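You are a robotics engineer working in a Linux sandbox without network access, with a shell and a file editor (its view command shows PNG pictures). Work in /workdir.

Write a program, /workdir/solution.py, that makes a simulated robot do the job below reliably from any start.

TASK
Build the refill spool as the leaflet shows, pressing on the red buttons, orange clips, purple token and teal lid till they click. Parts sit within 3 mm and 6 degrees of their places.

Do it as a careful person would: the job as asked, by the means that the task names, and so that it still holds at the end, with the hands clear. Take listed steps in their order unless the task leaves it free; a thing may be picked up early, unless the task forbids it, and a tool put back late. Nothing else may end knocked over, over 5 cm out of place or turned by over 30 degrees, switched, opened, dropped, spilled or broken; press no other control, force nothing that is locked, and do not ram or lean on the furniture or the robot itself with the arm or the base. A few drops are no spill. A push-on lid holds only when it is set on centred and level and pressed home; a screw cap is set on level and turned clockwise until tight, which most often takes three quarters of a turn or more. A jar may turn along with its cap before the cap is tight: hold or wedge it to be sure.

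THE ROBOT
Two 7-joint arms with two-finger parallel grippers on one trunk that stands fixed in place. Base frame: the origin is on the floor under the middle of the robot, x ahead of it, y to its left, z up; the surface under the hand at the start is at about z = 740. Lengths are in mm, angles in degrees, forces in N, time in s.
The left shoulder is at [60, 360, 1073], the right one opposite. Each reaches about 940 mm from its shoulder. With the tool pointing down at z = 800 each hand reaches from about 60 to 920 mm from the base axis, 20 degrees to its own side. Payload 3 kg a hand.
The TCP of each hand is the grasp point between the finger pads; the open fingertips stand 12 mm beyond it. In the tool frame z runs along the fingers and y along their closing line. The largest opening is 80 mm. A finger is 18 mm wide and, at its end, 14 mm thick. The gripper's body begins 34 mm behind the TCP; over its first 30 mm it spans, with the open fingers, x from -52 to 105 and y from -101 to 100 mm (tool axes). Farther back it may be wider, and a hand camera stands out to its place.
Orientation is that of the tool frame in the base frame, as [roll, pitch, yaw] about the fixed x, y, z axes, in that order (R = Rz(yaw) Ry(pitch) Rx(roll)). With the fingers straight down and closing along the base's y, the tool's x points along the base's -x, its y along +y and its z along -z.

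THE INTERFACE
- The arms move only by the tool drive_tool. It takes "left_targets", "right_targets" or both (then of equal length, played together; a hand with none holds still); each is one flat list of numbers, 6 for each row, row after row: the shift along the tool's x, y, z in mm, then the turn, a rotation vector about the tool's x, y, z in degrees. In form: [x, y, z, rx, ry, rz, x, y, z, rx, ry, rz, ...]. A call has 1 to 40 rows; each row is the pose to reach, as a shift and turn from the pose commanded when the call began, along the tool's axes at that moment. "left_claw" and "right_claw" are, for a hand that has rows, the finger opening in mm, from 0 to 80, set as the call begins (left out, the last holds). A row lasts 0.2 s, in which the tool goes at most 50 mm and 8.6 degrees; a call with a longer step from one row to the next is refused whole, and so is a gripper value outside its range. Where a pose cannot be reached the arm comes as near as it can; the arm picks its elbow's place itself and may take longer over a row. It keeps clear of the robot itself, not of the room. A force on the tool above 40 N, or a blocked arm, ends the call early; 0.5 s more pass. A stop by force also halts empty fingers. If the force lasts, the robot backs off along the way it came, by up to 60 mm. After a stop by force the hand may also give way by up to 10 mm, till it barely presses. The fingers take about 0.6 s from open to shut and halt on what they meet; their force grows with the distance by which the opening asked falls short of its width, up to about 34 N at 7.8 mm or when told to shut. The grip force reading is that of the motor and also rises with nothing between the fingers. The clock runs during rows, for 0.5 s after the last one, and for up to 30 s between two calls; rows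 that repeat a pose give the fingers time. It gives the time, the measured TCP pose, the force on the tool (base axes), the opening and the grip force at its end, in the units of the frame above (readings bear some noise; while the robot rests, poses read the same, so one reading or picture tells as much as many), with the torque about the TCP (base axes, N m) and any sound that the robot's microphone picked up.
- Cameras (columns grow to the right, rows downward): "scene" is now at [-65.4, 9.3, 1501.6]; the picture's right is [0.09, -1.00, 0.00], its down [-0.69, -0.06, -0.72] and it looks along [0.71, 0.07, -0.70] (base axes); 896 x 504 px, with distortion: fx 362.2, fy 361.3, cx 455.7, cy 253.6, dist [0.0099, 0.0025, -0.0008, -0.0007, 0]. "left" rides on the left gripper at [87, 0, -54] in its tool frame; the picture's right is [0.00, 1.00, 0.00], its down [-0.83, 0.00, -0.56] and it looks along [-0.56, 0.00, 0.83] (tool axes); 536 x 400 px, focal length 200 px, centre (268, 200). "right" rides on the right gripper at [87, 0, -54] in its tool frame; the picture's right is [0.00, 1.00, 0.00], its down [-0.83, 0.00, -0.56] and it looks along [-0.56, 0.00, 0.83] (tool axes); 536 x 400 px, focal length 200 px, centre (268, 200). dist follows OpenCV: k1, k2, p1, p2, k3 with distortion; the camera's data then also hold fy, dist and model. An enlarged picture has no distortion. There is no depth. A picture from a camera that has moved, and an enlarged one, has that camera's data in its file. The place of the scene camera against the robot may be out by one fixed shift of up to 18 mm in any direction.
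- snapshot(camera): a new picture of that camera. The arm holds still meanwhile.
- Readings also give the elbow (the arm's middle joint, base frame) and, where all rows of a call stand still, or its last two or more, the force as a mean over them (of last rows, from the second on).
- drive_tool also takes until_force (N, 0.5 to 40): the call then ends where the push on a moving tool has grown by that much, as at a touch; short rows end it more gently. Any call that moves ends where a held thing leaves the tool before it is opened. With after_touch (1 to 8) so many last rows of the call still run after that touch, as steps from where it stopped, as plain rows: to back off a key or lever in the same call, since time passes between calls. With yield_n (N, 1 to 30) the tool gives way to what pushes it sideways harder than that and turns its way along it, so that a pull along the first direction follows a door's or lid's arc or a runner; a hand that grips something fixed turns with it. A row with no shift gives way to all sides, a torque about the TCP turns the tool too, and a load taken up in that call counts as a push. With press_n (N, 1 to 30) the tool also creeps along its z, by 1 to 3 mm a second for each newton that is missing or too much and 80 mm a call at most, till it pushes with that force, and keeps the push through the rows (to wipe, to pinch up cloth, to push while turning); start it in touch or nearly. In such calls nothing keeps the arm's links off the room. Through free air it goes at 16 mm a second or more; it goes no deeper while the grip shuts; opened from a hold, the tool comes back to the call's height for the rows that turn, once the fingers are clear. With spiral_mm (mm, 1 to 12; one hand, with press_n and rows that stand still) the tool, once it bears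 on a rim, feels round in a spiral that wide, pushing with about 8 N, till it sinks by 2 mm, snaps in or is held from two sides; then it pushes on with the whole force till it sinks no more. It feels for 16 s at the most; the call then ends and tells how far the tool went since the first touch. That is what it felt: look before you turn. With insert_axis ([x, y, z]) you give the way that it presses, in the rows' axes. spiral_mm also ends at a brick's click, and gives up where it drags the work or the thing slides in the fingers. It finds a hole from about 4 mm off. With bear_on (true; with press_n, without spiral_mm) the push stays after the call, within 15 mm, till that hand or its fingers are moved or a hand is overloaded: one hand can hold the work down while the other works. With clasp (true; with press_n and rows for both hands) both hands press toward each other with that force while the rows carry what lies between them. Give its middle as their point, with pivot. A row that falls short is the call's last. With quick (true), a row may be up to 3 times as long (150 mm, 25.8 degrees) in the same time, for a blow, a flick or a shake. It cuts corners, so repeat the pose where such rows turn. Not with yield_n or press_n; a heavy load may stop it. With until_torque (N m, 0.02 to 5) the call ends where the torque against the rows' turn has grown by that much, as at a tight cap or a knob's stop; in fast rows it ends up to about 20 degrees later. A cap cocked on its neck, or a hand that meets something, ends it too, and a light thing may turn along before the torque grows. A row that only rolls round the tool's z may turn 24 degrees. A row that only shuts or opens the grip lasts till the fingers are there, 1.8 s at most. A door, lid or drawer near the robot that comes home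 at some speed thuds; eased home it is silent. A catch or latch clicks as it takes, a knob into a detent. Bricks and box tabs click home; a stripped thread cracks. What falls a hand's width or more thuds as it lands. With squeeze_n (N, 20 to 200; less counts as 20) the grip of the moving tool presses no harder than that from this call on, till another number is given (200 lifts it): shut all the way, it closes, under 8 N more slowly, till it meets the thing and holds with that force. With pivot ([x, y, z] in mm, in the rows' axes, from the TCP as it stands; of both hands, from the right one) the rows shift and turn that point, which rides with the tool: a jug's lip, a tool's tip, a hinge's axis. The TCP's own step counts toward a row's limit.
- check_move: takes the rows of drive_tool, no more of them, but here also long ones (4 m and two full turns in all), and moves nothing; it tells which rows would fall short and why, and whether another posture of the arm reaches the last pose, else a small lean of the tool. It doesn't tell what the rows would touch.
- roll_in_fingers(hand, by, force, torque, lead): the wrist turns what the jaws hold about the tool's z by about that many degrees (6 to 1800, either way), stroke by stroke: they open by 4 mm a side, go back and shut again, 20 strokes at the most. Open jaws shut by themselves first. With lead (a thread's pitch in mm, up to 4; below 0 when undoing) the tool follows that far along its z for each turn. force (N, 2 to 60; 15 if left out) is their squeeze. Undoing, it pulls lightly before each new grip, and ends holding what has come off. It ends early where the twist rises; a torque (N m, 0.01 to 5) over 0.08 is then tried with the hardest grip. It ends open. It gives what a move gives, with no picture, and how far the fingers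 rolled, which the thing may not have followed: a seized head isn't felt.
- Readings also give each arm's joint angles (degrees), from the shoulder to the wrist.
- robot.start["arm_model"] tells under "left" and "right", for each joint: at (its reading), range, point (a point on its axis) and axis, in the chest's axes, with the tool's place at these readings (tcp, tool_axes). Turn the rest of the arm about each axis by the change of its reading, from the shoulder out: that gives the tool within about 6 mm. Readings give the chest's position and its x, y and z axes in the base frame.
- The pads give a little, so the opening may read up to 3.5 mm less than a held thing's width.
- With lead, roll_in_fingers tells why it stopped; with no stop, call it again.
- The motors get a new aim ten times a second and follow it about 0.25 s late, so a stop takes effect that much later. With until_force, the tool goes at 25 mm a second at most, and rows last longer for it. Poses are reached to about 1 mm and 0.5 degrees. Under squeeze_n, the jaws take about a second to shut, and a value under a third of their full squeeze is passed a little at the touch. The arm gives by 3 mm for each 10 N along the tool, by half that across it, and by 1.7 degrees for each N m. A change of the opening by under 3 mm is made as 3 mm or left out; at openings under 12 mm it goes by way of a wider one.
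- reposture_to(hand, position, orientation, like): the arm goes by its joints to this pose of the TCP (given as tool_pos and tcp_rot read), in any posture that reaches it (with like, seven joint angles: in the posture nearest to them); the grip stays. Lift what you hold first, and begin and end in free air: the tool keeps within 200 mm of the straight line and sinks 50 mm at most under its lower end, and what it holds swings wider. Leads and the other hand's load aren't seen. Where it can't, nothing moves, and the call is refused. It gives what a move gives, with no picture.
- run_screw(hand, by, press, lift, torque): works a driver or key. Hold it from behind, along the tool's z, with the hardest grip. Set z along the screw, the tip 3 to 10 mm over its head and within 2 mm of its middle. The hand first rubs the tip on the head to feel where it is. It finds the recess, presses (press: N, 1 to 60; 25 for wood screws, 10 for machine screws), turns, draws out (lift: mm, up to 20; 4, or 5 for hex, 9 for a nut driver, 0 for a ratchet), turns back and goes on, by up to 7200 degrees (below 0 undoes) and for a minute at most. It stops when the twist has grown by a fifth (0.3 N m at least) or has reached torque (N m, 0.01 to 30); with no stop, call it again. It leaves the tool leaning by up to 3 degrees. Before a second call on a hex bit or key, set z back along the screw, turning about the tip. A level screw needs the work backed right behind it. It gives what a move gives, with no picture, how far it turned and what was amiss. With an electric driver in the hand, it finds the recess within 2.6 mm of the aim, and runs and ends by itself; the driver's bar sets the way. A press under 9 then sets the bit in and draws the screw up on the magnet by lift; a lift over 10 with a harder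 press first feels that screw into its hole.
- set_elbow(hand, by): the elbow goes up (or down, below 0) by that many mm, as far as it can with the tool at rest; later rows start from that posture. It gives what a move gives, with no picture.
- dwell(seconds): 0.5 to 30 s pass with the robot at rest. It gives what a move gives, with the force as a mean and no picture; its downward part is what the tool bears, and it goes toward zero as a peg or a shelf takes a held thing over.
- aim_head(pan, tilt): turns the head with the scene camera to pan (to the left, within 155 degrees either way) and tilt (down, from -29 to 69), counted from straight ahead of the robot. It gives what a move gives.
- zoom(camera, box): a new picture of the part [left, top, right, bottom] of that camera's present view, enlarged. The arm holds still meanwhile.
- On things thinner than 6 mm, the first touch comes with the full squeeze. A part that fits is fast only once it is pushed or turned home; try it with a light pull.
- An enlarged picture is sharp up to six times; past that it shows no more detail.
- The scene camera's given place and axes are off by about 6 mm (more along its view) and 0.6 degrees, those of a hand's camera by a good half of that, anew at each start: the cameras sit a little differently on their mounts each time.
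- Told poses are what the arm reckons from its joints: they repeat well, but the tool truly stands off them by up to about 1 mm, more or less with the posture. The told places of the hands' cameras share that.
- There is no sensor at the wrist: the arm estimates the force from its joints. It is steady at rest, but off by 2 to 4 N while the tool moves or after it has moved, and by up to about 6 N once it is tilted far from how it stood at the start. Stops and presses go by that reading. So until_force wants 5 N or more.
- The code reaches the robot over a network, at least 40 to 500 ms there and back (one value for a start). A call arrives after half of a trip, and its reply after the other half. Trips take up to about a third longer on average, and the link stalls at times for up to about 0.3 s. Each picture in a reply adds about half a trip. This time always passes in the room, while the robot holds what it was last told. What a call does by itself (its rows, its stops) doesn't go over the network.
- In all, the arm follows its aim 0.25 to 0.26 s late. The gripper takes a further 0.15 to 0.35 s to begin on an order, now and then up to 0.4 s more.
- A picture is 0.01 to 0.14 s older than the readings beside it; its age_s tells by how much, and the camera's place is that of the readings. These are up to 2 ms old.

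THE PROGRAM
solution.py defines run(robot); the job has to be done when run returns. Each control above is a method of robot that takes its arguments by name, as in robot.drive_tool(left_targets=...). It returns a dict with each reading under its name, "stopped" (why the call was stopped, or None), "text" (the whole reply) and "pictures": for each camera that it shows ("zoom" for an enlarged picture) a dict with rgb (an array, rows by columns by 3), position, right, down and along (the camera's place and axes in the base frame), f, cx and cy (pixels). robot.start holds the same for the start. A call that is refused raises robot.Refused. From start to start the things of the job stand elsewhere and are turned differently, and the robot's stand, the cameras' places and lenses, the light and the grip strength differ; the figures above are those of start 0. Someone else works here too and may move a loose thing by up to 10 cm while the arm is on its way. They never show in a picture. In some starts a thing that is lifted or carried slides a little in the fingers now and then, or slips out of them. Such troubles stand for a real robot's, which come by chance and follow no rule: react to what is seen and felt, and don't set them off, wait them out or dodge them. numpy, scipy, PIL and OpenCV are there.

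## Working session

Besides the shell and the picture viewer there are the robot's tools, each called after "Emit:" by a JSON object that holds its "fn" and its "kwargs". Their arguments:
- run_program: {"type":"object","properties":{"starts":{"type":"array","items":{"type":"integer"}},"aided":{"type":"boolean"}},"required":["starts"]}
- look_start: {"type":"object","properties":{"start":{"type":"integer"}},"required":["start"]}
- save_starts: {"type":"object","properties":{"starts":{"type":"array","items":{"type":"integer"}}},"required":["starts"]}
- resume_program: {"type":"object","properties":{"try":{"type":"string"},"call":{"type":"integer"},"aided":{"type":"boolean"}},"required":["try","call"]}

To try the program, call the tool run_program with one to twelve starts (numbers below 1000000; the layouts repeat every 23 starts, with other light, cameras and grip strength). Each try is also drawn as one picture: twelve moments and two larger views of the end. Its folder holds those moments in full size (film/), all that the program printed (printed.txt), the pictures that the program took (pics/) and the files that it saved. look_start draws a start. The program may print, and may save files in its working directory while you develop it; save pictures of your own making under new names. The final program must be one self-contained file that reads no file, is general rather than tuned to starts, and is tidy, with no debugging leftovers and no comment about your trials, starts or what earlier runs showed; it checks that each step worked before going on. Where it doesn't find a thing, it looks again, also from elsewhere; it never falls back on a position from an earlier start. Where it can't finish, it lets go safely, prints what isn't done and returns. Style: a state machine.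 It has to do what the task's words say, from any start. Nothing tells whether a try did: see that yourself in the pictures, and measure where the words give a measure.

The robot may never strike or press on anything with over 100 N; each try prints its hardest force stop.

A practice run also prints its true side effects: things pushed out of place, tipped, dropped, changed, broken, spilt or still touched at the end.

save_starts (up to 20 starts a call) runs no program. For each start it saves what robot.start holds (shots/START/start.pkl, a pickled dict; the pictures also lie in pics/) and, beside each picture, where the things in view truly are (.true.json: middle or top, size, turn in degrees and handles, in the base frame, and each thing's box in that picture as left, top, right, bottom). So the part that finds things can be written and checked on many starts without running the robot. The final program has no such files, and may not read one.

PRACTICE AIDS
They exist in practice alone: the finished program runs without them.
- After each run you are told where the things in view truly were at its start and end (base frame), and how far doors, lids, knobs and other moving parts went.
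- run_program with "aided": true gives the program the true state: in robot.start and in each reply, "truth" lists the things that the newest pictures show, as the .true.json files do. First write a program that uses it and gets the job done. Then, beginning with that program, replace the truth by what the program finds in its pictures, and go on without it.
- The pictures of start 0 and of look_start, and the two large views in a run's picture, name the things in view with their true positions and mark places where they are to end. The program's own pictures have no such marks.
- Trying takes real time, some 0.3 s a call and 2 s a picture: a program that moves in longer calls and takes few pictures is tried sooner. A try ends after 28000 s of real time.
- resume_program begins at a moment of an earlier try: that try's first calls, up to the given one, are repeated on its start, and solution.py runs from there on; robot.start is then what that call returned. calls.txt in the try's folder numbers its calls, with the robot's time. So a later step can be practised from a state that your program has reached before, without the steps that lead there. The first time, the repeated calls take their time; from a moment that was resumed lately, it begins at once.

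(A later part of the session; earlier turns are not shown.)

```bash
cd /workdir; cat src/30_vision.py
```

```text
# ---------------------------------------------------------------- seeing

HUES = {"table": (213, 14), "red": (0, 11), "orange": (27, 14), "teal": (176, 18),
        "purple": (279, 26)}
# How far a fit may take each number of a pose from its guess.
UPRIGHT = vec(10, 10, 0, 20, 0, 0)
FLOATING = vec(30, 30, 30, 20, 0, 0)
TUMBLED = vec(30, 30, 30, 20, 20, 20)


def camera_axes(picture):
    axes = np.column_stack([picture["right"], picture["down"], picture["along"]])
    return Rotation.from_matrix(axes).as_matrix()


class View:
    """A picture and its camera. Pixels that are known to show something else can be hidden."""

    def __init__(self, picture, mount):
        self.rgb = cv2.GaussianBlur(picture["rgb"].astype(np.float32), (0, 0), 0.9)
        self.focal, self.centre = picture["f"], vec(picture["cx"], picture["cy"]) - 0.5
        self.told = np.array(picture["position"], float), camera_axes(picture)
        self.clear = np.ones(self.rgb.shape[:2], np.uint8)
        self.screens = np.empty((0, 4))     # upright cylinders that may stand before a part
        self.masks = {}
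        self.remount(mount)

    def remount(self, mount):
        """Shift and turn the camera off its told pose, along its own axes."""
        position, axes = self.told
        self.position, self.axes = position + axes @ mount[:3], axes @ turn(mount[3:6])

    def reframe(self, origin, axes):
        """From now on, take points in another frame."""
        self.position, self.axes = (self.position - origin) @ axes, axes.T @ self.axes

    def project(self, points):
        seen = (points - self.position) @ self.axes
        return self.focal * seen[..., :2] / np.maximum(seen[..., 2:], 5) + self.centre

    def on_level(self, pixels, z):
        rays = np.c_[(pixels - self.centre) / self.focal, np.ones(len(pixels))] @ self.axes.T
        return self.position + rays * ((z - self.position[2]) / np.minimum(rays[:, 2:], -1e-3))

    def pixels_per_mm(self, point):
        return self.focal / norm(point - self.position)

    def paint(self, image, solid, value, margin):
        hull = cv2.convexHull(np.round(self.project(solid)).astype(np.int32))
        cv2.fillConvexPoly(image, hull, value)
        cv2.polylines(image, [hull], True, value, 2 * margin + 1)

    def hide(self, solids, margin=1):
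        for solid in solids:
            self.paint(self.clear, solid, 0, margin)

    def mask(self, *colours):
        if not self.masks:
            hue, saturation, value = cv2.split(cv2.cvtColor(self.rgb / 255, cv2.COLOR_RGB2HSV))
            chroma = saturation * value
            vivid = (saturation > 0.28) & (chroma > 0.07)
            plain = {name: vivid & (abs(wrap(hue - middle)) < half)
                     for name, (middle, half) in HUES.items()}
            light = np.median(value[plain["table"]]) if plain["table"].any() else 0.5
            plain["dark"] = (value < 0.5 * light) & (chroma < 0.16 * light)
            plain["white"] = ~vivid & (value > 0.6 * light)
            plain["table"] &= ~plain["dark"]
            self.masks = {(name,): mask.astype(np.uint8) for name, mask in plain.items()}
        if colours not in self.masks:
            self.masks[colours] = np.max([self.masks[name,] for name in colours], axis=0)
        return self.masks[colours]


def mosaic(tiles, mount):
    """One view out of several enlarged pictures of the scene camera."""
    focal = max(tile["f"] for tile in tiles)
    corners = np.array([(corner - vec(tile["cx"], tile["cy"])) * focal / tile["f"]
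                        for tile in tiles for corner in ((0, 0), tile["rgb"].shape[1::-1])])
    centre = -corners.min(0) - 0.5
    size = tuple(int(side) for side in np.ptp(corners, axis=0))
    rgb = np.zeros((size[1], size[0], 3), np.uint8)
    covered = np.zeros(rgb.shape[:2], np.uint8)
    for tile in tiles:
        scale = focal / tile["f"]
        shift = centre - scale * vec(tile["cx"] - 0.5, tile["cy"] - 0.5)
        warp = np.c_[scale * np.eye(2), shift]
        cv2.warpAffine(tile["rgb"], warp, size, rgb, borderMode=cv2.BORDER_TRANSPARENT)
        covered |= cv2.warpAffine(np.ones(tile["rgb"].shape[:2], np.uint8), warp, size)
    view = View(tiles[0] | {"rgb": rgb, "f": focal, "cx": centre[0] + 0.5, "cy": centre[1] + 0.5}, mount)
    view.clear &= covered
    return view


def zoom_box(picture, points):
    """The box of a camera's whole picture that holds these points, with the picture's shape."""
    seen = (points - picture["position"]) @ camera_axes(picture)
    pixels = picture["f"] * seen[:, :2] / np.maximum(seen[:, 2:], 5) + (picture["cx"], picture["cy"])
    size = vec(*picture["rgb"].shape[1::-1])
    low, high = np.clip(pixels.min(0), 0, size), np.clip(pixels.max(0), 0, size)
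    half = size / 2 * max(((high - low) / size).max(), 1 / 6)
    middle = np.clip((low + high) / 2, half, size - half)
    return [int(round(side)) for side in np.r_[middle - half, middle + half]]


def lookup(image, pixels):
    """The image's values at an array of rows by columns by (u, v); 0 outside the picture."""
    if not pixels.size:
        return np.zeros(pixels.shape[:2] + image.shape[2:], image.dtype)
    how = cv2.INTER_NEAREST if image.dtype == np.uint8 else cv2.INTER_LINEAR
    return cv2.remap(image, pixels.astype(np.float32), None, how)


def silhouette(view, kind, at, count):
    """Points of the part's own frame along its outline in the view, and the outward normals."""
    rims = []
    for solid in kind.solids:
        pixels = view.project(place(solid, at))
        order = cv2.convexHull(pixels.astype(np.float32), returnPoints=False)[:, 0]
        order = np.append(order, order[0])
        sides = np.diff(pixels[order], axis=0)
        normals = sides[:, ::-1] * (1, -1) / np.maximum(norm(sides), 1e-6)[:, None]
        rims.append((solid[order], pixels[order], normals, np.r_[0, np.cumsum(norm(sides))]))
    spacing = max(rim[3][-1] for rim in rims) / count
    points, outward = [], []
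    for corners, _, normals, run in rims:
        stations = np.arange(spacing / 2, run[-1], spacing)
        own = np.column_stack([np.interp(stations, run, axis) for axis in corners.T])
        normal = normals[np.searchsorted(run, stations) - 1]
        beyond = view.project(place(own, at)) + 0.5 * normal
        free = np.ones(len(own), bool)
        for _, pixels, walls, _ in rims:
            free &= (beyond @ walls.T - (pixels[:-1] * walls).sum(1)).max(1) > 0
        points.append(own[free])
        outward.append(normal[free])
    return np.vstack(points), np.vstack(outward)


def screened(points, eye, columns):
    """Which of the points lie behind upright cylinders, seen from the eye."""
    ray = (eye - points)[:, None]
    toward = columns[:, :2] - points[:, None, :2]
    above = columns[:, 3] - points[:, 2:]
    nearest = (toward * ray[..., :2]).sum(2) / np.maximum(norm(ray[..., :2]) ** 2, 1e-6)
    nearest = np.clip(nearest, 0, above / ray[..., 2])
    return ((norm(toward - nearest[..., None] * ray[..., :2]) < columns[:, 2]) & (above > 1)).any(1)


def edges(view, kind, at):
    """The part's edges in the view: points of its own frame, normals in the picture, tints."""
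    own_eye = (view.position - at[:3]) @ attitude(at)
    points, _, facing, _ = np.split(kind.marks, 4, axis=1)
    shown = ((own_eye - points) * facing).sum(1) > 0.1 * norm(own_eye - points)
    on_top = shown & (facing[:, 2] > 0)
    shown[on_top] = ~screened(points[on_top], own_eye, np.array(kind.columns, float))
    points, outward, facing, tints = np.split(kind.marks[shown], 4, axis=1)
    along = view.project(place(points + 0.01 * np.cross(facing, outward), at))
    along -= view.project(place(points, at))
    normals = along[:, ::-1] * (-1, 1) / np.maximum(norm(along), 1e-9)[:, None]
    if kind.outline:
        rim, rim_normals = silhouette(view, kind, at, 90)
        points, normals = np.vstack([points, rim]), np.vstack([normals, rim_normals])
        tints = np.vstack([tints, np.tile(TINTS[kind.outline], (len(rim), 1))])
    shown = ~screened(place(points, at), view.position, view.screens)
    return points[shown], normals[shown], tints[shown]


def edge_scores(view, kind, at, shifts, step):
    """How well the part's edges show in the view, for each of the shifts from this pose."""
    points, normals, tints = edges(view, kind, at)
    pixels = view.project(place(points, at) + shifts[:, None])
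    aside = normals * max(1.2, 0.8 * step * view.pixels_per_mm(at[:3]))
    inner, outer = pixels - aside, pixels + aside
    rise = ((lookup(view.rgb, inner) - lookup(view.rgb, outer)) * tints).sum(2)
    return share(np.clip(rise, 0, 1), lookup(view.clear, inner) & lookup(view.clear, outer))


def patch_scores(view, kind, at, shifts, step):
    """How well the part's outline bounds its colours against the table, for each shift."""
    points, normals = silhouette(view, kind, at, 40)
    pixels = view.project(place(points, at) + shifts[:, None])
    aside = normals * max(1.5, 0.8 * step * view.pixels_per_mm(at[:3]))
    inner, outer = pixels - aside, pixels + aside
    fits = lookup(view.mask(*kind.colours), inner) & lookup(view.mask("table"), outer)
    return share(fits, lookup(view.clear, inner) & lookup(view.clear, outer))


def share(good, clear):
    """The good share of the samples in each row, where a hidden one counts a quarter."""
    return (good * clear).sum(-1) / np.maximum((0.25 + 0.75 * clear).sum(-1), 1)


def search(view, kind, around, reach, step, turns=(0,), scores=edge_scores):
    """The best score and pose on a grid of shifts and turns."""
    line = np.arange(-(reach // step), reach // step + 1) * step
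    shifts = block(line, line, [0])
    best = 0, around
    for yaw in turns:
        at = around + pose(0, 0, 0, yaw)
        score = scores(view, kind, at, shifts, step)
        if score.max() > best[0]:
            best = score.max(), at + pose(*shifts[score.argmax()])
    return best


class Match:
    """Where the edges of a part show in a view, looked for within reach pixels of a pose."""

    def __init__(self, view, kind, at, reach):
        points, normals, tints = edges(view, kind, at)
        pixels = view.project(place(points, at))
        offsets = np.arange(-np.ceil(reach) - 2, np.ceil(reach) + 3)
        path = pixels[:, None] + normals[:, None] * offsets[:, None]
        level = (lookup(view.rgb, path) * tints[:, None]).sum(2)
        fall = level[:, :-2] - level[:, 2:]
        peaks = (fall[:, 1:-1] >= fall[:, :-2]) & (fall[:, 1:-1] > fall[:, 2:])
        nearness = np.exp(-0.5 * (offsets[2:-2] / reach) ** 2)
        index = (peaks * fall[:, 1:-1] * nearness).argmax(1)
        row = np.arange(len(points))
        before, peak, after = (fall[row, index + k] for k in range(3))
        offset = offsets[index + 2] + (after - before) / np.maximum(
            2 * (2 * peak - before - after), 1e-6)
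        self.view = view
        self.clear = lookup(view.clear, path).all(1)
        self.good = self.clear & peaks[row, index] & (peak > 0.2)
        self.points, self.normals = points[self.good], normals[self.good]
        self.pixels = (pixels + normals * offset[:, None])[self.good]

    def misses(self, at):
        return ((self.view.project(place(self.points, at)) - self.pixels) * self.normals).sum(1)

    def hits(self, at):
        near = self.good.copy()
        near[near] = abs(self.misses(at)) < max(1, 0.4 * self.view.pixels_per_mm(at[:3]))
        return near

    def quality(self, at):
        return share(self.hits(at), self.clear)


def refine(views, kind, at, slack, spread):
    """The quality and pose of the best fit to the edges, starting up to slack mm off."""
    prior = at
    spread = np.array(spread, float) * (1, 1, 1, kind.symmetry > 0, 1, 1)
    scale = views[0].pixels_per_mm(at[:3])
    for reach in (slack, slack / 2, slack / 4, 0.4, 0.4):
        reach = max(reach * scale, 2)
        matches = [Match(view, kind, at, reach) for view in views]
        at = adjust(lambda at: np.concatenate([match.misses(at) for match in matches]),
                    at, prior, spread, reach / 4)
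    return np.mean([match.quality(at) for match in matches]), at


def locate(view, kind, around, reach, spread=UPRIGHT, swing=12):
    """The quality and pose of the best fit within reach and swing of a guess."""
    turns = range(-swing, swing + 1, 6) if kind.oblong else (0,)
    at = search(view, kind, around, reach, np.clip(reach / 10, 1.5, 4), turns)[1]
    if kind.symmetry and not kind.oblong:
        at = refine([view], kind, at, 5, spread * (1, 1, 1, 0, 1, 1))[1]
        at = search(view, kind, at, 0, 1.5, range(-swing, swing + 1, 2))[1]
    return refine([view], kind, at, 2.5, spread)


def orient(view, kind, at, spread=UPRIGHT):
    """The best fit close to a place, whichever way round the part is."""
    period, swing = (180, 18) if kind.oblong else (90, 46)
    fits = [locate(view, kind, at + pose(0, 0, 0, yaw), 8, spread, swing)
            for yaw in range(0, kind.symmetry or 1, period)]
    return max(fits, key=lambda fit: fit[0])


def detect(view, kind, count, table, spread=UPRIGHT):
    """Up to count parts of a kind that stand on the table, the likeliest first."""
    cell, step = 60, 3
    turns = range(0, kind.symmetry, 15) if kind.oblong else (0,)
    beside_table = cv2.dilate(view.mask("table"), np.ones((13, 13)))
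    rows, columns = np.nonzero(view.mask(kind.colours[0]) & view.clear & beside_table)
    spots = view.on_level(np.c_[columns, rows], table + kind.height / 2)[:, :2]
    spots = spots[((spots > WORK_AREA[0]) & (spots < WORK_AREA[1])).all(1)]
    cells, sizes = np.unique(np.round(spots / cell) * cell, axis=0, return_counts=True)
    cells = [pose(*spot, table) for spot, size in zip(cells, sizes)
             if size > 15 * view.pixels_per_mm(vec(*spot, table))]

    def best_in(spot):
        return search(view, kind, spot, 0.7 * cell, step, turns, patch_scores)

    best, found = [best_in(spot) for spot in cells], []
    while best and len(found) < count:
        score, at = max(best, key=lambda fit: fit[0])
        if score < 0.45:
            break
        found.append(Part(kind, orient(view, kind, at, spread)[1]))
        view.hide(Part(kind, at).solids() + found[-1].solids())
        best = [best_in(spot) if norm((fit[1] - at)[:2]) < 2 * kind.radius + cell else fit
                for spot, fit in zip(cells, best)]
    return found


def unexplained(view, kind, known, near):
    """The mask of a kind's colour, less what the known parts account for."""
    explained = np.zeros_like(view.clear)
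    for part in known:
        for solid in part.solids():
            view.paint(explained, solid, int(part.kind.colours[0] == kind.colours[0]), 2)
    speck = np.ones((int(2 * view.pixels_per_mm(near)) + 1,) * 2)
    return cv2.morphologyEx(view.mask(kind.colours[0]) & view.clear & ~explained, cv2.MORPH_OPEN, speck)


def patch_middle(view, mask, kind, near):
    """The middle of the patch of a mask that could be a part at about that point, if there is one."""
    pixels, middle, scale = np.argwhere(mask)[:, ::-1], view.project(near), view.pixels_per_mm(near)
    for _ in range(4):
        patch = pixels[norm(pixels - middle) < (kind.span + 8) * scale]
        if len(patch) < 0.2 * kind.radius * kind.height * scale ** 2:
            return None
        middle = patch.mean(0)
    return middle


def triangulate(views, pixels, near):
    """The point that is seen at these pixels; with too few of them it stays close to near."""
    def misses(point):
        return np.concatenate([view.project(point) - pixel
                               for view, pixel in zip(views, pixels) if pixel is not None])

    return adjust(misses, near, near, (30, 30, 30), 30)


def resting_poses(views, kind, middle):
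    """Fits of a part with about that middle, in the likeliest ways that it can lie or lean."""
    step = max(kind.radius, kind.height / 2) / 4
    shifts = step * block(*[(-1, 0, 1)] * 3)
    rough = []
    for tilt in (0, 15, 35, 60, 90, 135, 180):
        for way in range(0, 360, 30) if tilt % 180 else [0]:
            turns = range(0, kind.symmetry, 90 if 40 < tilt < 180 else 30) if kind.oblong else [0]
            for yaw in turns:
                at = vec(0, 0, 0, way + yaw, *(tilt * heading(way))[:2])
                at[:3] = middle - place(kind.middle, at)
                scores = sum(edge_scores(view, kind, at, shifts, step) for view in views)
                rough.append((scores.max(), at + pose(*shifts[scores.argmax()])))
    rough.sort(key=lambda fit: -fit[0])
    fits = sorted((refine(views, kind, at, 1.5 * step, TUMBLED) for _, at in rough[:24]),
                  key=lambda fit: -fit[0])
    for _, at in fits[:4] if kind.symmetry and not kind.oblong else ():
        at = search(views[0], kind, at, 0, 1.5, range(0, kind.symmetry, 2))[1]
        fits.append(refine(views, kind, at, 2.5, TUMBLED))
    return fits


def evidence(views, kind, at):
    """The points of a part's edges that show where a pose has them, less half of those that don't."""
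    matches = [Match(view, kind, at, 2) for view in views]
    return sum(1.5 * match.hits(at).sum() - 0.5 * match.clear.sum() for match in matches)


def sighting(view, part, reach):
    """The part's edges in the view of a camera that is not calibrated yet, and its seeming pose."""
    quality, at = max((locate(view, part.kind, part.at + pose(0, 0, rise), reach, FLOATING)
                       for rise in (0, -12, 12)), key=lambda fit: fit[0])
    if quality < 0.5:
        raise Setback(f"the {part.kind.name} is not where it was seen")
    return Match(view, part.kind, at, 2), at


def calibrate(sightings, mount, spread, pose_spread):
    """The camera's mount that best explains pairs of a match and its part, and how well it does.

    The parts' poses are adjusted along with it, within pose_spread.
    """
    parts = list(dict.fromkeys(part for _, part in sightings))
    prior = np.concatenate([mount] + [part.at for part in parts])
    spread = np.concatenate([spread] + [pose_spread] * len(parts))

    def misses(values):
        for part, at in zip(parts, values[6:].reshape(-1, 6)):
            part.at = at.copy()
        for match, _ in sightings:
            match.view.remount(values)
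        return np.concatenate([match.misses(part.at) for match, part in sightings])

    values = prior
    for scale in (30, 8, 2, 0.5):
        values = adjust(misses, values, prior, spread, scale)
    misses(values)
    return values[:6], min(match.quality(part.at) for match, part in sightings)
```

```bash
cd /workdir; cat src/40_arm.py
```

```text
# ---------------------------------------------------------------- the arms

FINGER_TIP = 12.0        # how far the fingertips stand beyond the TCP
FULL_STRETCH = 708.0     # shoulder to wrist, a little short of a straight elbow
UTMOST_STRETCH = 717.0   # the same, for fetching a part that lies far out
YAW_RANGE = 145.0        # either way from the middle of the last joint's range
REST_POSTURE = [-12, -27, -20, 156, -12, 50, -22]
HAND_CAMERA = {"position": vec(87, 0, -54), "right": (0, 1, 0), "down": (-0.83, 0, -0.56),
               "along": (-0.56, 0, 0.83), "f": 200, "cx": 268, "cy": 200,
               "rgb": np.empty((400, 536))}
HAND_BODY = np.vstack([
    block(np.linspace(-20, 20, 6), np.linspace(-101, 101, 26), [-34]),
    block((-31, 31), np.linspace(-101, 101, 26), (-45, -65, -85, -105)),
    block((-55, -42), (-17, 0, 17), (-44, -64)),
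    block(np.linspace(72, 107, 5), (-15, 0, 15), [-46]),
    ring(50, -120, 24), ring(50, -160, 24)])


def stance(point, yaw, lean=0.0):
    """A pose of the tool: the TCP, the way that its camera faces from there, and its lean."""
    return vec(*point, yaw, lean)


def raised(at, by):
    return at + by * np.eye(len(at))[2]


def looking_at(point, yaw, height):
    """The stance that looks down on a point from the side toward yaw."""
    return stance(point + height * UP + (0.68 * (height + 54) - 87) * heading(yaw), yaw)


def finger_points(opening):
    near = opening / 2
    one = np.vstack([block((-9, 0, 9), near + vec(0, 7, 14), (FINGER_TIP, -5)),
                     block((-11, 0, 11), near + vec(20, 25), (-20, -30))])
    return one, one * (1, -1, 1)


def hand_points(at, opening):
    return np.vstack([HAND_BODY, *finger_points(opening)]) @ tool_axes(*at[3:]).T + at[:3]


def eye(at):
    """Where the hand's camera is at a stance."""
    return at[:3] + tool_axes(*at[3:]) @ HAND_CAMERA["position"]


def rise_over(points, columns, margin=0):
    """How far the points have to rise to be over all the columns that are within margin."""
    aside = norm(points[:, None, :2] - columns[:, :2]) - columns[:, 2]
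    return (columns[:, 3] - points[:, None, 2])[aside < margin].max(initial=-np.inf)


def gaps(points, columns):
    """How far the points stay from upright cylinders, below 0 inside one."""
    aside = norm(points[:, None, :2] - columns[:, :2]) - columns[:, 2]
    return np.maximum(aside, points[:, None, 2] - columns[:, 3])


class Arm:
    def __init__(self, robot, side):
        self.robot, self.side = robot, side
        sign = 1 if side == "left" else -1
        self.shoulder = vec(60, 360 * sign, 1073)
        self.middle_yaw = 180 - 45 * sign
        self.rest = stance((380, 550 * sign, 1000), 180)
        self.mount = np.zeros(6)
        self.clicked = self.slipped = False
        self.read(robot.start)
        self.aim = self.point.copy(), self.axes
        self.goal = self.unwound(stance(self.point, self.yaw))

    def read(self, reply):
        self.point = np.array(reply[self.side + "_tool_pos"], float)
        self.axes = Rotation.from_euler("xyz", reply[self.side + "_tcp_rot"], degrees=True).as_matrix()
        self.yaw = bearing(self.axes[:, 1]) + 90
        self.elbow = np.array(reply[self.side + "_elbow"], float)
        self.width = reply[self.side + "_width"]
        self.clicked |= "snap" in reply.get("heard", "")

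    def wrist(self, at):
        """The middle of the wrist at a stance."""
        along = tool_axes(*at[3:])[:, 2]
        flange = at[:3] - 207 * along
        outward = flange - self.shoulder
        outward -= along * (outward @ along)
        return flange - 88 * outward / norm(outward)

    def stretch(self, at):
        return norm(self.wrist(at) - self.shoulder)

    def twist(self, at):
        return wrap(at[3] - self.middle_yaw - bearing(at[:3] - self.shoulder))

    def unwound(self, at):
        yaw = self.middle_yaw + bearing(at[:3] - self.shoulder) + self.twist(at)
        return stance(at[:3], yaw, at[4])

    def reaches(self, at):
        limit = UTMOST_STRETCH if at[4] > 35 else FULL_STRETCH
        return self.stretch(at) <= limit and abs(self.twist(at)) <= YAW_RANGE

    def drawn_in(self, at, stretch=FULL_STRETCH - 5):
        """The stance, moved level toward the shoulder as far as it takes to be within stretch."""
        at = at.copy()
        while self.stretch(at) > stretch:
            at[:3] -= 4 * heading(bearing(at[:3] - self.shoulder))
        return at

    def clearance(self, at, opening, columns):
        """The least gap between the hand, with its wrist, and the columns."""
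        columns = columns[norm(columns[:, :2] - at[:2]) - columns[:, 2] < 150 + 4 * abs(at[4])]
        return min(gaps(hand_points(at, opening), columns).min(initial=99),
                   gaps(self.wrist(at)[None], columns).min(initial=199) - 70)

    def drive(self, stances, opening=None, **options):
        """Run through the stances, one a row. Tells why the call was stopped, if it was."""
        point, axes = self.aim
        rows = [np.r_[(at[:3] - point) @ axes, turn_between(axes, tool_axes(*at[3:]))]
                for at in stances]
        options[self.side + "_targets"] = [float(value) for value in np.concatenate(rows)]
        if opening is not None:
            options[self.side + "_claw"] = float(np.clip(opening, 0, 80))
        reply = self.robot.drive_tool(**options)
        self.read(reply)
        self.goal = stances[-1].copy()
        if reply["stopped"]:
            self.goal[2] = self.point[2]
        self.aim = self.goal[:3].copy(), tool_axes(*self.goal[3:])
        self.slipped = "left the tool" in (reply["stopped"] or "")
        if self.slipped:
            raise Setback(f"a part has slipped out of the {self.side} hand")
        return reply["stopped"]

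    def settle(self):
        """In free air the tool stands where it is aimed, bar the joints' friction."""
        point, axes = self.aim
        miss, twist = self.point - point, turn_between(axes, self.axes)
        if norm(miss) > 10 or norm(twist) > 4:
            raise Setback(f"the {self.side} hand did not get where it was sent")
        self.aim = (point + miss * np.where(abs(miss) > 1.6, 1, 0.3),
                    axes @ turn(twist * np.where(abs(twist) > 1, 1, 0.1)))

    def follow(self, stances, opening=None, step=45):
        """Move through free air, by way of the stances."""
        way = np.array([stance(self.aim[0], *self.goal[3:]), *stances])
        legs = np.diff(way, axis=0)
        run = np.r_[0, np.cumsum(np.maximum(norm(legs[:, :3]) / step, norm(legs[:, 3:]) / 7.5))]
        count = int(np.ceil(run[-1]))
        stations = np.r_[(np.arange(count) + 0.5) / max(count, 1), 1, 1, 1] * run[-1]
        rows = np.column_stack([np.interp(stations, run, axis) for axis in way.T])
        for first in range(0, len(rows), 40):
            stopped = self.drive(rows[first:first + 40], opening)
            if stopped:
                raise Setback(f"the {self.side} hand was stopped: {stopped}")
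        self.settle()

    def go(self, at, opening=None, step=45):
        self.follow([self.unwound(at)], opening, step)

    def resume(self):
        """Take up the measured pose after a move that ended somewhere else."""
        lean = bearing((-self.axes[2, 2], self.axes[:, 2] @ heading(self.yaw)))
        self.goal = self.unwound(stance(self.point, self.yaw, lean))
        self.aim = self.point.copy(), self.axes

    def travel(self, at, height, opening=None, step=45):
        """Go up to the height, across, and down; the hand turns well short of the table's back."""
        def lifted(low):
            return raised(low, max(0, height - low[2]))

        if self.goal[2] < height - 3:
            self.go(lifted(self.goal), step=step)
        if abs(self.unwound(at)[3] - self.goal[3]) + abs(at[4] - self.goal[4]) > 20:
            for end in (self.goal, lifted(at)):
                beyond = norm((end - stance(self.shoulder, 0))[:2]) - 790
                if beyond > 0:
                    self.go(end - stance((beyond + 20) * heading(bearing(end[:3] - self.shoulder)), 0), step=step)
        self.go(lifted(at), opening, step)
        if at[2] < height:
            self.go(at, step=step)

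    def park(self, height):
        """Go out of the scene camera's view, and put the elbow back if it has wandered."""
        if norm((self.goal - self.rest)[:3]) > 5:
            self.travel(self.rest, height)
        if abs(self.elbow[1] - self.shoulder[1]) > 35:
            self.read(self.robot.reposture_to(hand=self.side, position=self.rest[:3].tolist(),
                                              orientation=[180, 0, 180], like=REST_POSTURE))
            self.resume()

    def feel_round(self, radius):
        """Search in a spiral, pressing lightly, until what is under the hand sinks in."""
        self.drive([self.goal], press_n=10, spiral_mm=radius)
        self.resume()

    def push(self, force):
        """Press down on what the hand touches with that force, and ease off."""
        at = self.goal.copy()
        self.drive([raised(at, -depth) for depth in np.arange(2, 31, 2)], until_force=force)
        self.drive([stance((*at[:2], self.point[2]), *at[3:])])

    def set_fingers(self, opening):
        self.drive([stance(self.aim[0], *self.goal[3:])], opening)

    def lower(self, z, force=8, step=4):
        """Feel straight down to z. Tells whether the hand met something."""
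        at = self.goal.copy()
        for _ in range(4):
            before = self.point[2]
            count = int(np.clip(np.ceil((self.aim[0][2] - z) / step), 1, 40))
            levels = np.linspace(self.aim[0][2], z, count + 1)[1:]
            if not self.drive([stance((*at[:2], level), *at[3:]) for level in levels], until_force=force):
                return False
            if before - self.point[2] < 1:
                break
            step = min(step, 2)
        return True

    def picture(self, points):
        """An enlarged view of the points from the hand's camera, with the fingers hidden."""
        box = zoom_box(HAND_CAMERA, (points - self.point) @ self.axes)
        view = View(self.robot.zoom(camera=self.side, box=box)["pictures"]["zoom"], self.mount)
        view.hide([finger @ self.axes.T + self.point for finger in finger_points(self.width)], 4)
        return view
```

```bash
cd /workdir; cat src/50_bench.py
```

```text
# ---------------------------------------------------------------- the bench and the plans

LARGEST_FIRST = (COLLAR, COIL, SLEEVE, LID, CARTRIDGE, BUTTON, TOKEN, CLIP, STAVE)
FIT_LEANS = (0, 6, -6)
MOVE_LEANS = (0, 10, 20, 30, 40, 45, 50)


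@dataclass(eq=False)
class Move:
    """One part to take somewhere: to a seat on the spool, or else to a spot on the table."""
    part: Part
    arm: Arm
    grip: Grip
    lean: float
    goal: np.ndarray
    seat: Part = None
    cost: float = 0
    pitch: float = 0          # how much further the hand leans at the goal, to stand the part up

    def opening(self, spare):
        return min(80, self.grip.width + spare)

    def stance_at(self, at):
        """The tool's pose when it holds the part at a pose."""
        cos, sin, _ = heading(self.lean)
        yaw = at[3] + self.grip.yaw
        tips = place(vec(self.grip.x, self.grip.y, self.grip.tips), at)
        return stance(tips + spin(yaw) @ (-7 * sin, 0, FINGER_TIP * cos + 9 * abs(sin)), yaw, self.lean)

    def load(self, held):
        """The corners of the part in the frame of the tool, from its pose in the hand."""
        return place(self.part.kind.corners, held) @ tool_axes(0, self.lean)

    def landing(self, held):
        """The stance that rests the part at the goal, and how far it has to sink by itself there."""
        at = stance((0, 0, 0), self.goal[3] - held[3], self.lean + self.pitch)
        load = self.load(held) @ tool_axes(*at[3:]).T
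        bottom = load[:, 2].min()
        short = max(0, bottom + 1.5 - hand_points(at, self.grip.width)[:, 2].min())
        middle = (load.min(0) + load.max(0)) / 2
        return at + stance(self.goal[:3] - (*middle[:2], bottom - short), 0), short


class Bench:
    """What is known of the table and the things on it."""

    def __init__(self, arms):
        self.arms = arms
        self.table = 740.0
        self.border = None                  # the table top's outline
        self.others = np.empty((0, 4))      # columns of things that are no parts, like the leaflet
        self.base = None
        self.loose = []
        self.missing = None                 # the part that is on its way, or whose place is in doubt
        self.fitted = []                    # these two in the frame of the post flange
        self.seats = [Part(kind, seat.copy()) for kind, seats in LEAFLET for seat in seats]
        self.avoid = []                     # (arm, yaw) of grasps that came to nothing

    def spool(self):
        """The parts of the spool, in the base frame."""
        return [self.base] + [self.seated(seat) for seat in self.fitted]

    def seated(self, seat):
        return Part(seat.kind, compose(self.base.at, seat.at))

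    def seats_for(self, kind):
        return [seat for seat in self.seats if seat.kind is kind]

    def of_kind(self, kind):
        return [part for part in self.loose if part.kind is kind]

    def stands(self, part):
        return part.tilt() < 5 and abs(part.at[2] - self.table) < 2.5

    def strays(self):
        """The loose parts that are toppled, or lie on something else."""
        return [part for part in self.loose if not self.stands(part)]

    def find_flanges(self, view):
        flanges = detect(view, BASE, 2, self.table, FLOATING)
        if len(flanges) < 2:
            raise Setback("the two flanges are not both in sight")
        view.clear[:] = 1
        fits = [orient(view, COLLAR, flange.at, FLOATING) for flange in flanges]
        collar = int(fits[1][0] > fits[0][0])
        flanges[collar] = Part(COLLAR, fits[collar][1])
        for flange in flanges:
            flange.at[:2] = view.on_level(view.project(flange.at[None, :3]), self.table)[0, :2]
            flange.at[2] = self.table
        self.base, self.loose = flanges[1 - collar], [flanges[collar]]
        self.base.at[3] = wrap(self.base.at[3] + 90, 90) - 90

    def find_spool(self, view, reach):
        kind = assembly(self.fitted)
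        quality, at = locate(view, kind, self.base.at, 8)
        if quality < 0.4:
            quality, at = orient(view, kind, search(view, kind, self.base.at, reach, 4)[1])
        if quality < 0.4:
            raise Setback("the spool is not in sight")
        if norm((at - self.base.at)[:4]) > 4:
            self.base.at = at

    def take_stock(self, view):
        """Bring the loose parts up to date; one that is out of sight is taken to have stayed."""
        for part in self.spool() + self.strays():
            view.hide(part.solids(), 2)
        for kind in LARGEST_FIRST:
            unseen = []
            for part in filter(self.stands, self.of_kind(kind)):
                quality, at = refine([view], kind, part.at, 4, UPRIGHT)
                if quality > 0.6 and patch_scores(view, kind, at, np.zeros((1, 3)), 3)[0] > 0.5:
                    part.at = at
                    view.hide(part.solids())
                else:
                    unseen.append(part)
                    self.loose.remove(part)
            count = len(self.seats_for(kind)) - len(self.of_kind(kind))
            found = detect(view, kind, count, self.table) if count else []
            unseen = [old for old in unseen if all(norm((old.at - new.at)[:2]) > 15 for new in found)]
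            self.loose += (found + unseen)[:count]

    def map_table(self, view):
        """Find the table's outline, and whatever stands on it that take_stock did not explain."""
        _, labels, stats, _ = cv2.connectedComponentsWithStats(view.mask("table"))
        top = (labels == 1 + stats[1:, cv2.CC_STAT_AREA].argmax()).astype(np.uint8)
        outline = cv2.convexHull(cv2.findNonZero(top))
        self.border = view.on_level(outline[:, 0], self.table)[:, :2].astype(np.float32)
        rest = cv2.fillConvexPoly(np.zeros_like(top), outline, 1) & ~top & view.clear
        count, labels = cv2.connectedComponents(cv2.morphologyEx(rest, cv2.MORPH_OPEN, np.ones((9, 9))))
        self.others = np.empty((0, 4))
        for label in range(1, count):
            spots = view.on_level(np.argwhere(labels == label)[::7, ::-1], self.table)[:, :2]
            spots = np.unique(np.round(spots / 12) * 12, axis=0)
            top = self.table + min(np.ptp(spots, axis=0).max() + 12, 400)
            spots = spots[spots[:, 0] < WORK_AREA[1, 0] + 50]
            self.others = np.vstack([self.others, np.c_[spots, np.tile((8, top), (len(spots), 1))]])

    def spool_columns(self):
        return np.vstack([part.columns() for part in self.spool()])

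    def top(self):
        """The table as a column."""
        return np.array([(0, 0, 1e4, self.table)])

    def obstacles(self, without=None):
        """Columns of everything on the table, with a margin on what is not known exactly."""
        loose = [part.columns() + (0, 0, 4, 1) for part in self.loose if part is not without]
        return np.vstack([self.others, *loose] + ([] if without is self.base else [self.spool_columns()]))

    def inside(self, point):
        """How far a point is inside the table's outline."""
        return cv2.pointPolygonTest(self.border, tuple(point[:2]), True)

    def free_spots(self, radius, obstacles):
        """Places on the table with room of that radius around them."""
        spots = block(*(np.arange(low, high, 15) for low, high in WORK_AREA.T), [self.table])
        spots = spots[gaps(spots, obstacles).min(1) > radius]
        return spots[[self.inside(spot) > radius for spot in spots]]

    def effort(self, arm, at, opening, obstacles):
        """How awkward a stance is; infinite where the hand can't be."""
        if not arm.reaches(at):
            return np.inf
        gap = arm.clearance(at, opening, obstacles)
        if gap < 1:
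            return np.inf
        return (max(0, 10 - gap) / 3 + max(0, arm.stretch(at) - 670) / 15
                + (arm.twist(at) / 90) ** 2 + abs(at[4]) / 3)

    def misgiving(self, arm, at):
        return sum(3 for other, yaw in self.avoid if other is arm and abs(wrap(yaw - at[3])) < 35)

    def handiest(self, points, yaws, obstacles):
        """The arm and the stance that put shut fingertips on one of the points most easily."""
        options = [(arm, stance(point + FINGER_TIP * UP, yaw))
                   for arm, point, yaw in product(self.arms, points, yaws)]
        return min(options, key=lambda option: self.effort(*option, 0, obstacles)
                   + norm((option[1] - self.base.at[:5])[:2]) / 100)

    def vantages(self, point, height):
        """An arm and up to three stances of it that look at a point from different sides."""
        arm = min(self.arms, key=lambda arm: norm(point - arm.shoulder))
        obstacles, options, chosen = self.obstacles(), [], []
        for yaw in range(0, 360, 30):
            wanted = looking_at(point, yaw, height)
            at = arm.drawn_in(wanted)
            options.append((self.effort(arm, at, 80, obstacles) + norm(at - wanted) / 5
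                            + 10 * screened(point[None], eye(at), obstacles)[0], at))
        for cost, at in sorted(options, key=lambda option: option[0]):
            if cost < np.inf and all(abs(wrap(at[3] - other[3])) > 70 for other in chosen):
                chosen.append(at)
        return arm, sorted(chosen[:3], key=arm.twist)

    def leads(self, view):
        """Points at which the view shows the missing part's colour, the nearest to its last place first."""
        kind, near = self.missing.kind, self.missing.middle()
        mask = unexplained(view, kind, self.spool() + self.loose, near)
        columns = np.vstack([self.top(), self.spool_columns()])
        points = []
        for pixel in cv2.connectedComponentsWithStats(mask)[3][1:]:
            ray = np.vstack([view.on_level(pixel[None], self.table + z) for z in range(150, -1, -2)])
            point = ray[(gaps(ray, columns).min(1) < min(kind.radius, kind.height / 2)).argmax()]
            if (self.inside(point) > -5 and point[0] < WORK_AREA[1, 0]
                    and all(norm(point - other) > kind.span for other in points)
                    and patch_middle(view, mask, kind, point) is not None):
                points.append(point)
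        return sorted(points, key=lambda point: norm((point - near)[:2]))[:3]

    def shield(self, view, kind):
        """Keep a fit of that kind of part off whatever stands before it or looks like it."""
        view.screens = self.spool_columns()
        for part in self.spool() + self.loose:
            view.hide(part.solids() if part.kind is kind else [])
        if kind is CLIP:
            view.hide([place(CLIP_FRAME, self.seated(seat).at) for seat in self.seats_for(CLIP)])

    def recognise(self, views, point):
        """The missing part as it lies at about that point, if the views show it there."""
        kind, known = self.missing.kind, self.spool() + self.loose
        for view in views:
            self.shield(view, kind)
        fits = [refine(views, kind, part.at, 4, TUMBLED) for part in map(self.seated, self.seats_for(kind))
                if norm(part.middle() - point) < kind.span + 20]
        fits = [(quality, at) for quality, at in fits if self.seat_of(Part(kind, at))[1] < np.inf]
        pixels = [patch_middle(view, unexplained(view, kind, known, point), kind, point) for view in views]
        if any(pixel is not None for pixel in pixels):
            fits += resting_poses(views, kind, triangulate(views, pixels, point))
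        poses = [at for quality, at in fits
                 if quality > 0.4 and place(kind.corners, at)[:, 2].min() > self.table - 4]
        return Part(kind, max(poses, key=lambda at: evidence(views, kind, at))) if poses else None

    def seat_of(self, part):
        """The open seat nearest to a part, and how proud of it the part stands; infinite if it is off it."""
        kind = part.kind
        seat = min(self.seats_for(kind), key=lambda seat: norm((self.seated(seat).at - part.at)[:2]))
        off = relative_to(self.seated(seat).at, part.at)
        askew = abs(wrap(off[3], kind.symmetry)) if kind.oblong or kind.large else 0
        true = norm(off[:2]) < 3 and off[2] > -3 and max(askew, part.tilt()) < 5.5
        return seat, off[2] if true else np.inf

    def best_move(self, part, goal, leans, seat=None):
        """The easiest way to take a part to a goal, turned any way that comes to the same."""
        kind = part.kind
        obstacles = self.obstacles(without=part)
        turns = range(0, 360, kind.symmetry or 15) if seat else (0,)
        best, known = None, {}
        for arm, lean, grip in product(self.arms, leans, kind.grips if seat else kind.deep_grips):
            move = Move(part, arm, grip, lean, goal, seat)
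            start = move.stance_at(part.at)
            taking = grip.cost + self.effort(arm, start, move.opening(16), obstacles)
            if taking == np.inf:
                continue
            taking += 2 * screened(part.at[None, :3], eye(start), obstacles)[0]
            taking += self.misgiving(arm, start)
            for yaw in turns:
                end = raised(move.stance_at(goal + pose(0, 0, 0, yaw)), kind.release if seat else 0)
                key = arm, grip.width, *np.round(arm.unwound(end))
                if key not in known:
                    known[key] = self.effort(arm, end, move.opening(10), obstacles)
                cost = taking + known[key] + abs(arm.unwound(end)[3] - arm.unwound(start)[3]) / 120
                if cost < (best.cost if best else np.inf):
                    best = Move(part, arm, grip, lean, goal + pose(0, 0, 0, yaw), seat, cost)
        return best

    def best_rescue(self, part):
        """A move that takes a stray part to a free spot, and stands it up as far as one grasp can."""
        kind = part.kind
        obstacles = self.obstacles(without=part)
        spots = [spot for spot in self.free_spots(kind.span + 25, obstacles) if self.at_ease(spot)]
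        spots.sort(key=lambda spot: norm(spot - part.middle()) - min(gaps(spot[None], obstacles).min(), 130))
        obstacles = np.vstack([obstacles, self.top()])
        options = []
        for arm, grip, lean in product(self.arms, part.level_grips(), range(-40, 56, 5)):
            move = Move(part, arm, grip, lean, part.at)
            start = move.stance_at(part.at)
            held = relative_to(pose(*start[:4]), part.at)
            axis = attitude(held)[:, 2] @ tool_axes(0, lean)
            if axis[2] > -0.99 if kind.large else move.load(held)[:, 2].min() < -31:
                continue
            taking = grip.cost + self.effort(arm, start, move.opening(16), obstacles) + self.misgiving(arm, start)
            for end_lean in range(-40, 66, 5) if taking < np.inf else ():
                move = Move(part, arm, grip, lean, part.at, pitch=end_lean - lean)
                tilt = np.degrees(np.arccos(np.clip(tool_axes(0, end_lean)[2] @ axis, -1, 1)))
                short = move.landing(held)[1]
                if short < 3:
                    options.append((taking + tilt + abs(end_lean) / 3 + short, move, held))
        for _, move, held in sorted(options, key=lambda option: option[0])[:40]:
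            ends = []
            for spot, yaw in product(spots[:60:5], range(0, 360, 30)):
                move.goal = pose(*spot, yaw)
                ends.append((self.effort(move.arm, move.landing(held)[0], move.opening(16), obstacles), move.goal))
            effort, move.goal = min(ends, key=lambda end: end[0], default=(np.inf, None))
            if effort < np.inf:
                return move

    def route(self, move, held, end):
        """Stances that carry a held part to the end one: low, and round other things if it can."""
        arm, corners = move.arm, move.load(held)
        start, end = arm.goal, arm.unwound(end)
        things = self.obstacles(without=move.part)
        things[len(self.others):, 2] += 8
        shares = np.linspace(0, 1, 25)
        straight = start + shares[:, None] * (end - start)
        aside = stance(heading(bearing(end - start) + 90), 0)
        options = []
        for bow, skew in product((0, 40, -40, 80, -80, 120, -120), (0, 30, -30)):
            way = straight + np.outer(bow * np.sin(np.pi * shares) + skew * np.sin(2 * np.pi * shares), aside)
            risks = []
            for at in way:
                load = corners @ tool_axes(*at[3:]).T
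                at[2] = self.table + 15 - load[:, 2].min()
                middle = (load.min(0) + load.max(0))[:2] / 2
                foot = vec(*at[:2] + middle, self.table + 15)
                near = things[norm(things[:, :2] - at[:2]) - things[:, 2] < 150]
                over = rise_over(foot[None], things, norm(load[:, :2] - middle).max()) + 15
                hand = rise_over(hand_points(at, move.grip.width), np.vstack([near, self.top()])) + 10
                brink = self.inside(foot) < 45 or norm((foot - self.base.at[:3])[:2]) < 36
                out_of_reach = not arm.reaches(raised(at, 40))
                at[2] += np.clip(max(over, hand), 0, 140)
                risks.append(1 + max(over, hand, 0) / 40 + 4 * (over > 0) + 15 * brink + 100 * out_of_reach)
            run = np.r_[0, np.cumsum(norm(np.diff(way[:, :2], axis=0)) + 0.1)]
            options.append((np.gradient(run) @ risks, way, run))
        _, way, run = min(options, key=lambda option: option[0])
        way[[0, -1], 2] = np.maximum(way[[0, -1], 2], (start[2], end[2]))
        way[:, 2] = (way[:, 2] - np.maximum(abs(run - run[:, None]) - 20, 0)).max(1)
        return way

    def best_fit(self, parts, seats):
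        """The easiest way to take one of the parts straight to one of the seats."""
        for leans in ((0,), FIT_LEANS):
            moves = [self.best_move(part, self.seated(seat).at, leans, seat)
                     for part in parts for seat in seats]
            if any(moves):
                return min(filter(None, moves), key=lambda move: move.cost)

    def best_step(self, kind):
        """A move that fits a part of a kind, or else one that makes way for that."""
        parts = self.of_kind(kind)
        move = self.best_fit(parts, self.seats_for(kind))
        if move:
            move.seat.at[3] = move.goal[3] - self.base.at[3]
        for part in parts:
            move = (move or self.best_shift(part, self.base.at) or self.best_clearing(part)
                    or self.best_rescue(part))
        return move

    def can_fit_from(self, part, at, site):
        """Whether a part could be taken from that pose to one of its seats, with the spool at site."""
        trial = copy(self)
        moved = Part(part.kind, at)
        trial.base = Part(BASE, site)
        trial.loose = [other for other in self.loose if other is not part] + [moved]
        return bool(trial.best_fit([moved], trial.seats_for(part.kind)))

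    def best_shift(self, part, site, away_from=None):
        """A move to a spot nearby that is off the spool's site, and from where the part can be fitted."""
        kind = part.kind
        spots = self.free_spots(kind.radius + 25, self.obstacles(without=part))
        keep_off = [(self.base.at, 113), (site, 128), (part.at, 20 - kind.radius)]
        if away_from:
            keep_off.append((away_from.at, away_from.kind.radius + 75))
        for at, distance in keep_off:
            spots = spots[norm(spots[:, :2] - at[:2]) > distance + kind.radius]
        spots = [spot for spot in spots if self.at_ease(spot)]
        turns = (0, 45, -45, 90, -90) if kind.oblong else (0,)
        goals = [(norm(spot - part.at[:3]) + abs(yaw) / 3, pose(*spot, part.at[3] + yaw))
                 for spot in spots for yaw in turns]
        goals = [goal for _, goal in sorted(goals, key=lambda option: option[0])]
        for goal in goals[:30] + goals[30:900:10]:
            if all(self.can_fit_from(part, goal + pose(off, 0, 0, off), site) for off in (6, -6)):
                move = self.best_move(part, goal, MOVE_LEANS)
                if move:
                    return move

    def at_ease(self, spot):
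        return any(arm.stretch(stance(spot + 30 * UP, 0)) < FULL_STRETCH - 25 for arm in self.arms)

    def best_clearing(self, part):
        """A move that takes the tallest close neighbour away from a part that can't be got at."""
        close = [other for other in self.loose if other is not part
                 and gaps(part.at[None, :3], other.columns()).min() < part.kind.radius + 50]
        for other in sorted(close, key=lambda other: -other.kind.height):
            move = self.best_shift(other, self.base.at, away_from=part)
            if move:
                return move

    def in_the_way(self, site):
        """The loose parts that would be under the spool there, or too near it to be taken."""
        return [part for part in self.loose
                if gaps(site[None, :3], part.columns()).min() < 88 + (6 if part.kind.height > 15 else 24)]

    def best_site(self):
        """Where to build: each seat in reach of its part's arm, with little to clear away."""
        def trouble(site):
            far = 0
            for seat in self.seats:
                sides = {part.at[1] < -120 for part in self.of_kind(seat.kind)}
                arm = self.arms[sides == {True}]
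                far += arm.stretch(stance(raised(compose(site, seat.at), 20)[:3], 0)) > FULL_STRETCH - 3
            moved = norm((site - self.base.at)[:4])
            return (2 * far + sum(0.5 + part.kind.radius / 10 for part in self.in_the_way(site))
                    + moved / 150 + (moved > 0))

        spots = self.free_spots(100, np.vstack([self.others, [(0, 0, 0, 0)]]))
        spots = spots[norm(spots - self.base.at[:3]) < 160]
        yaws = self.base.at[3] + vec(0, -15, 15, 30)
        return min([self.base.at] + [pose(*spot, yaw) for spot in spots for yaw in yaws], key=trouble)
```

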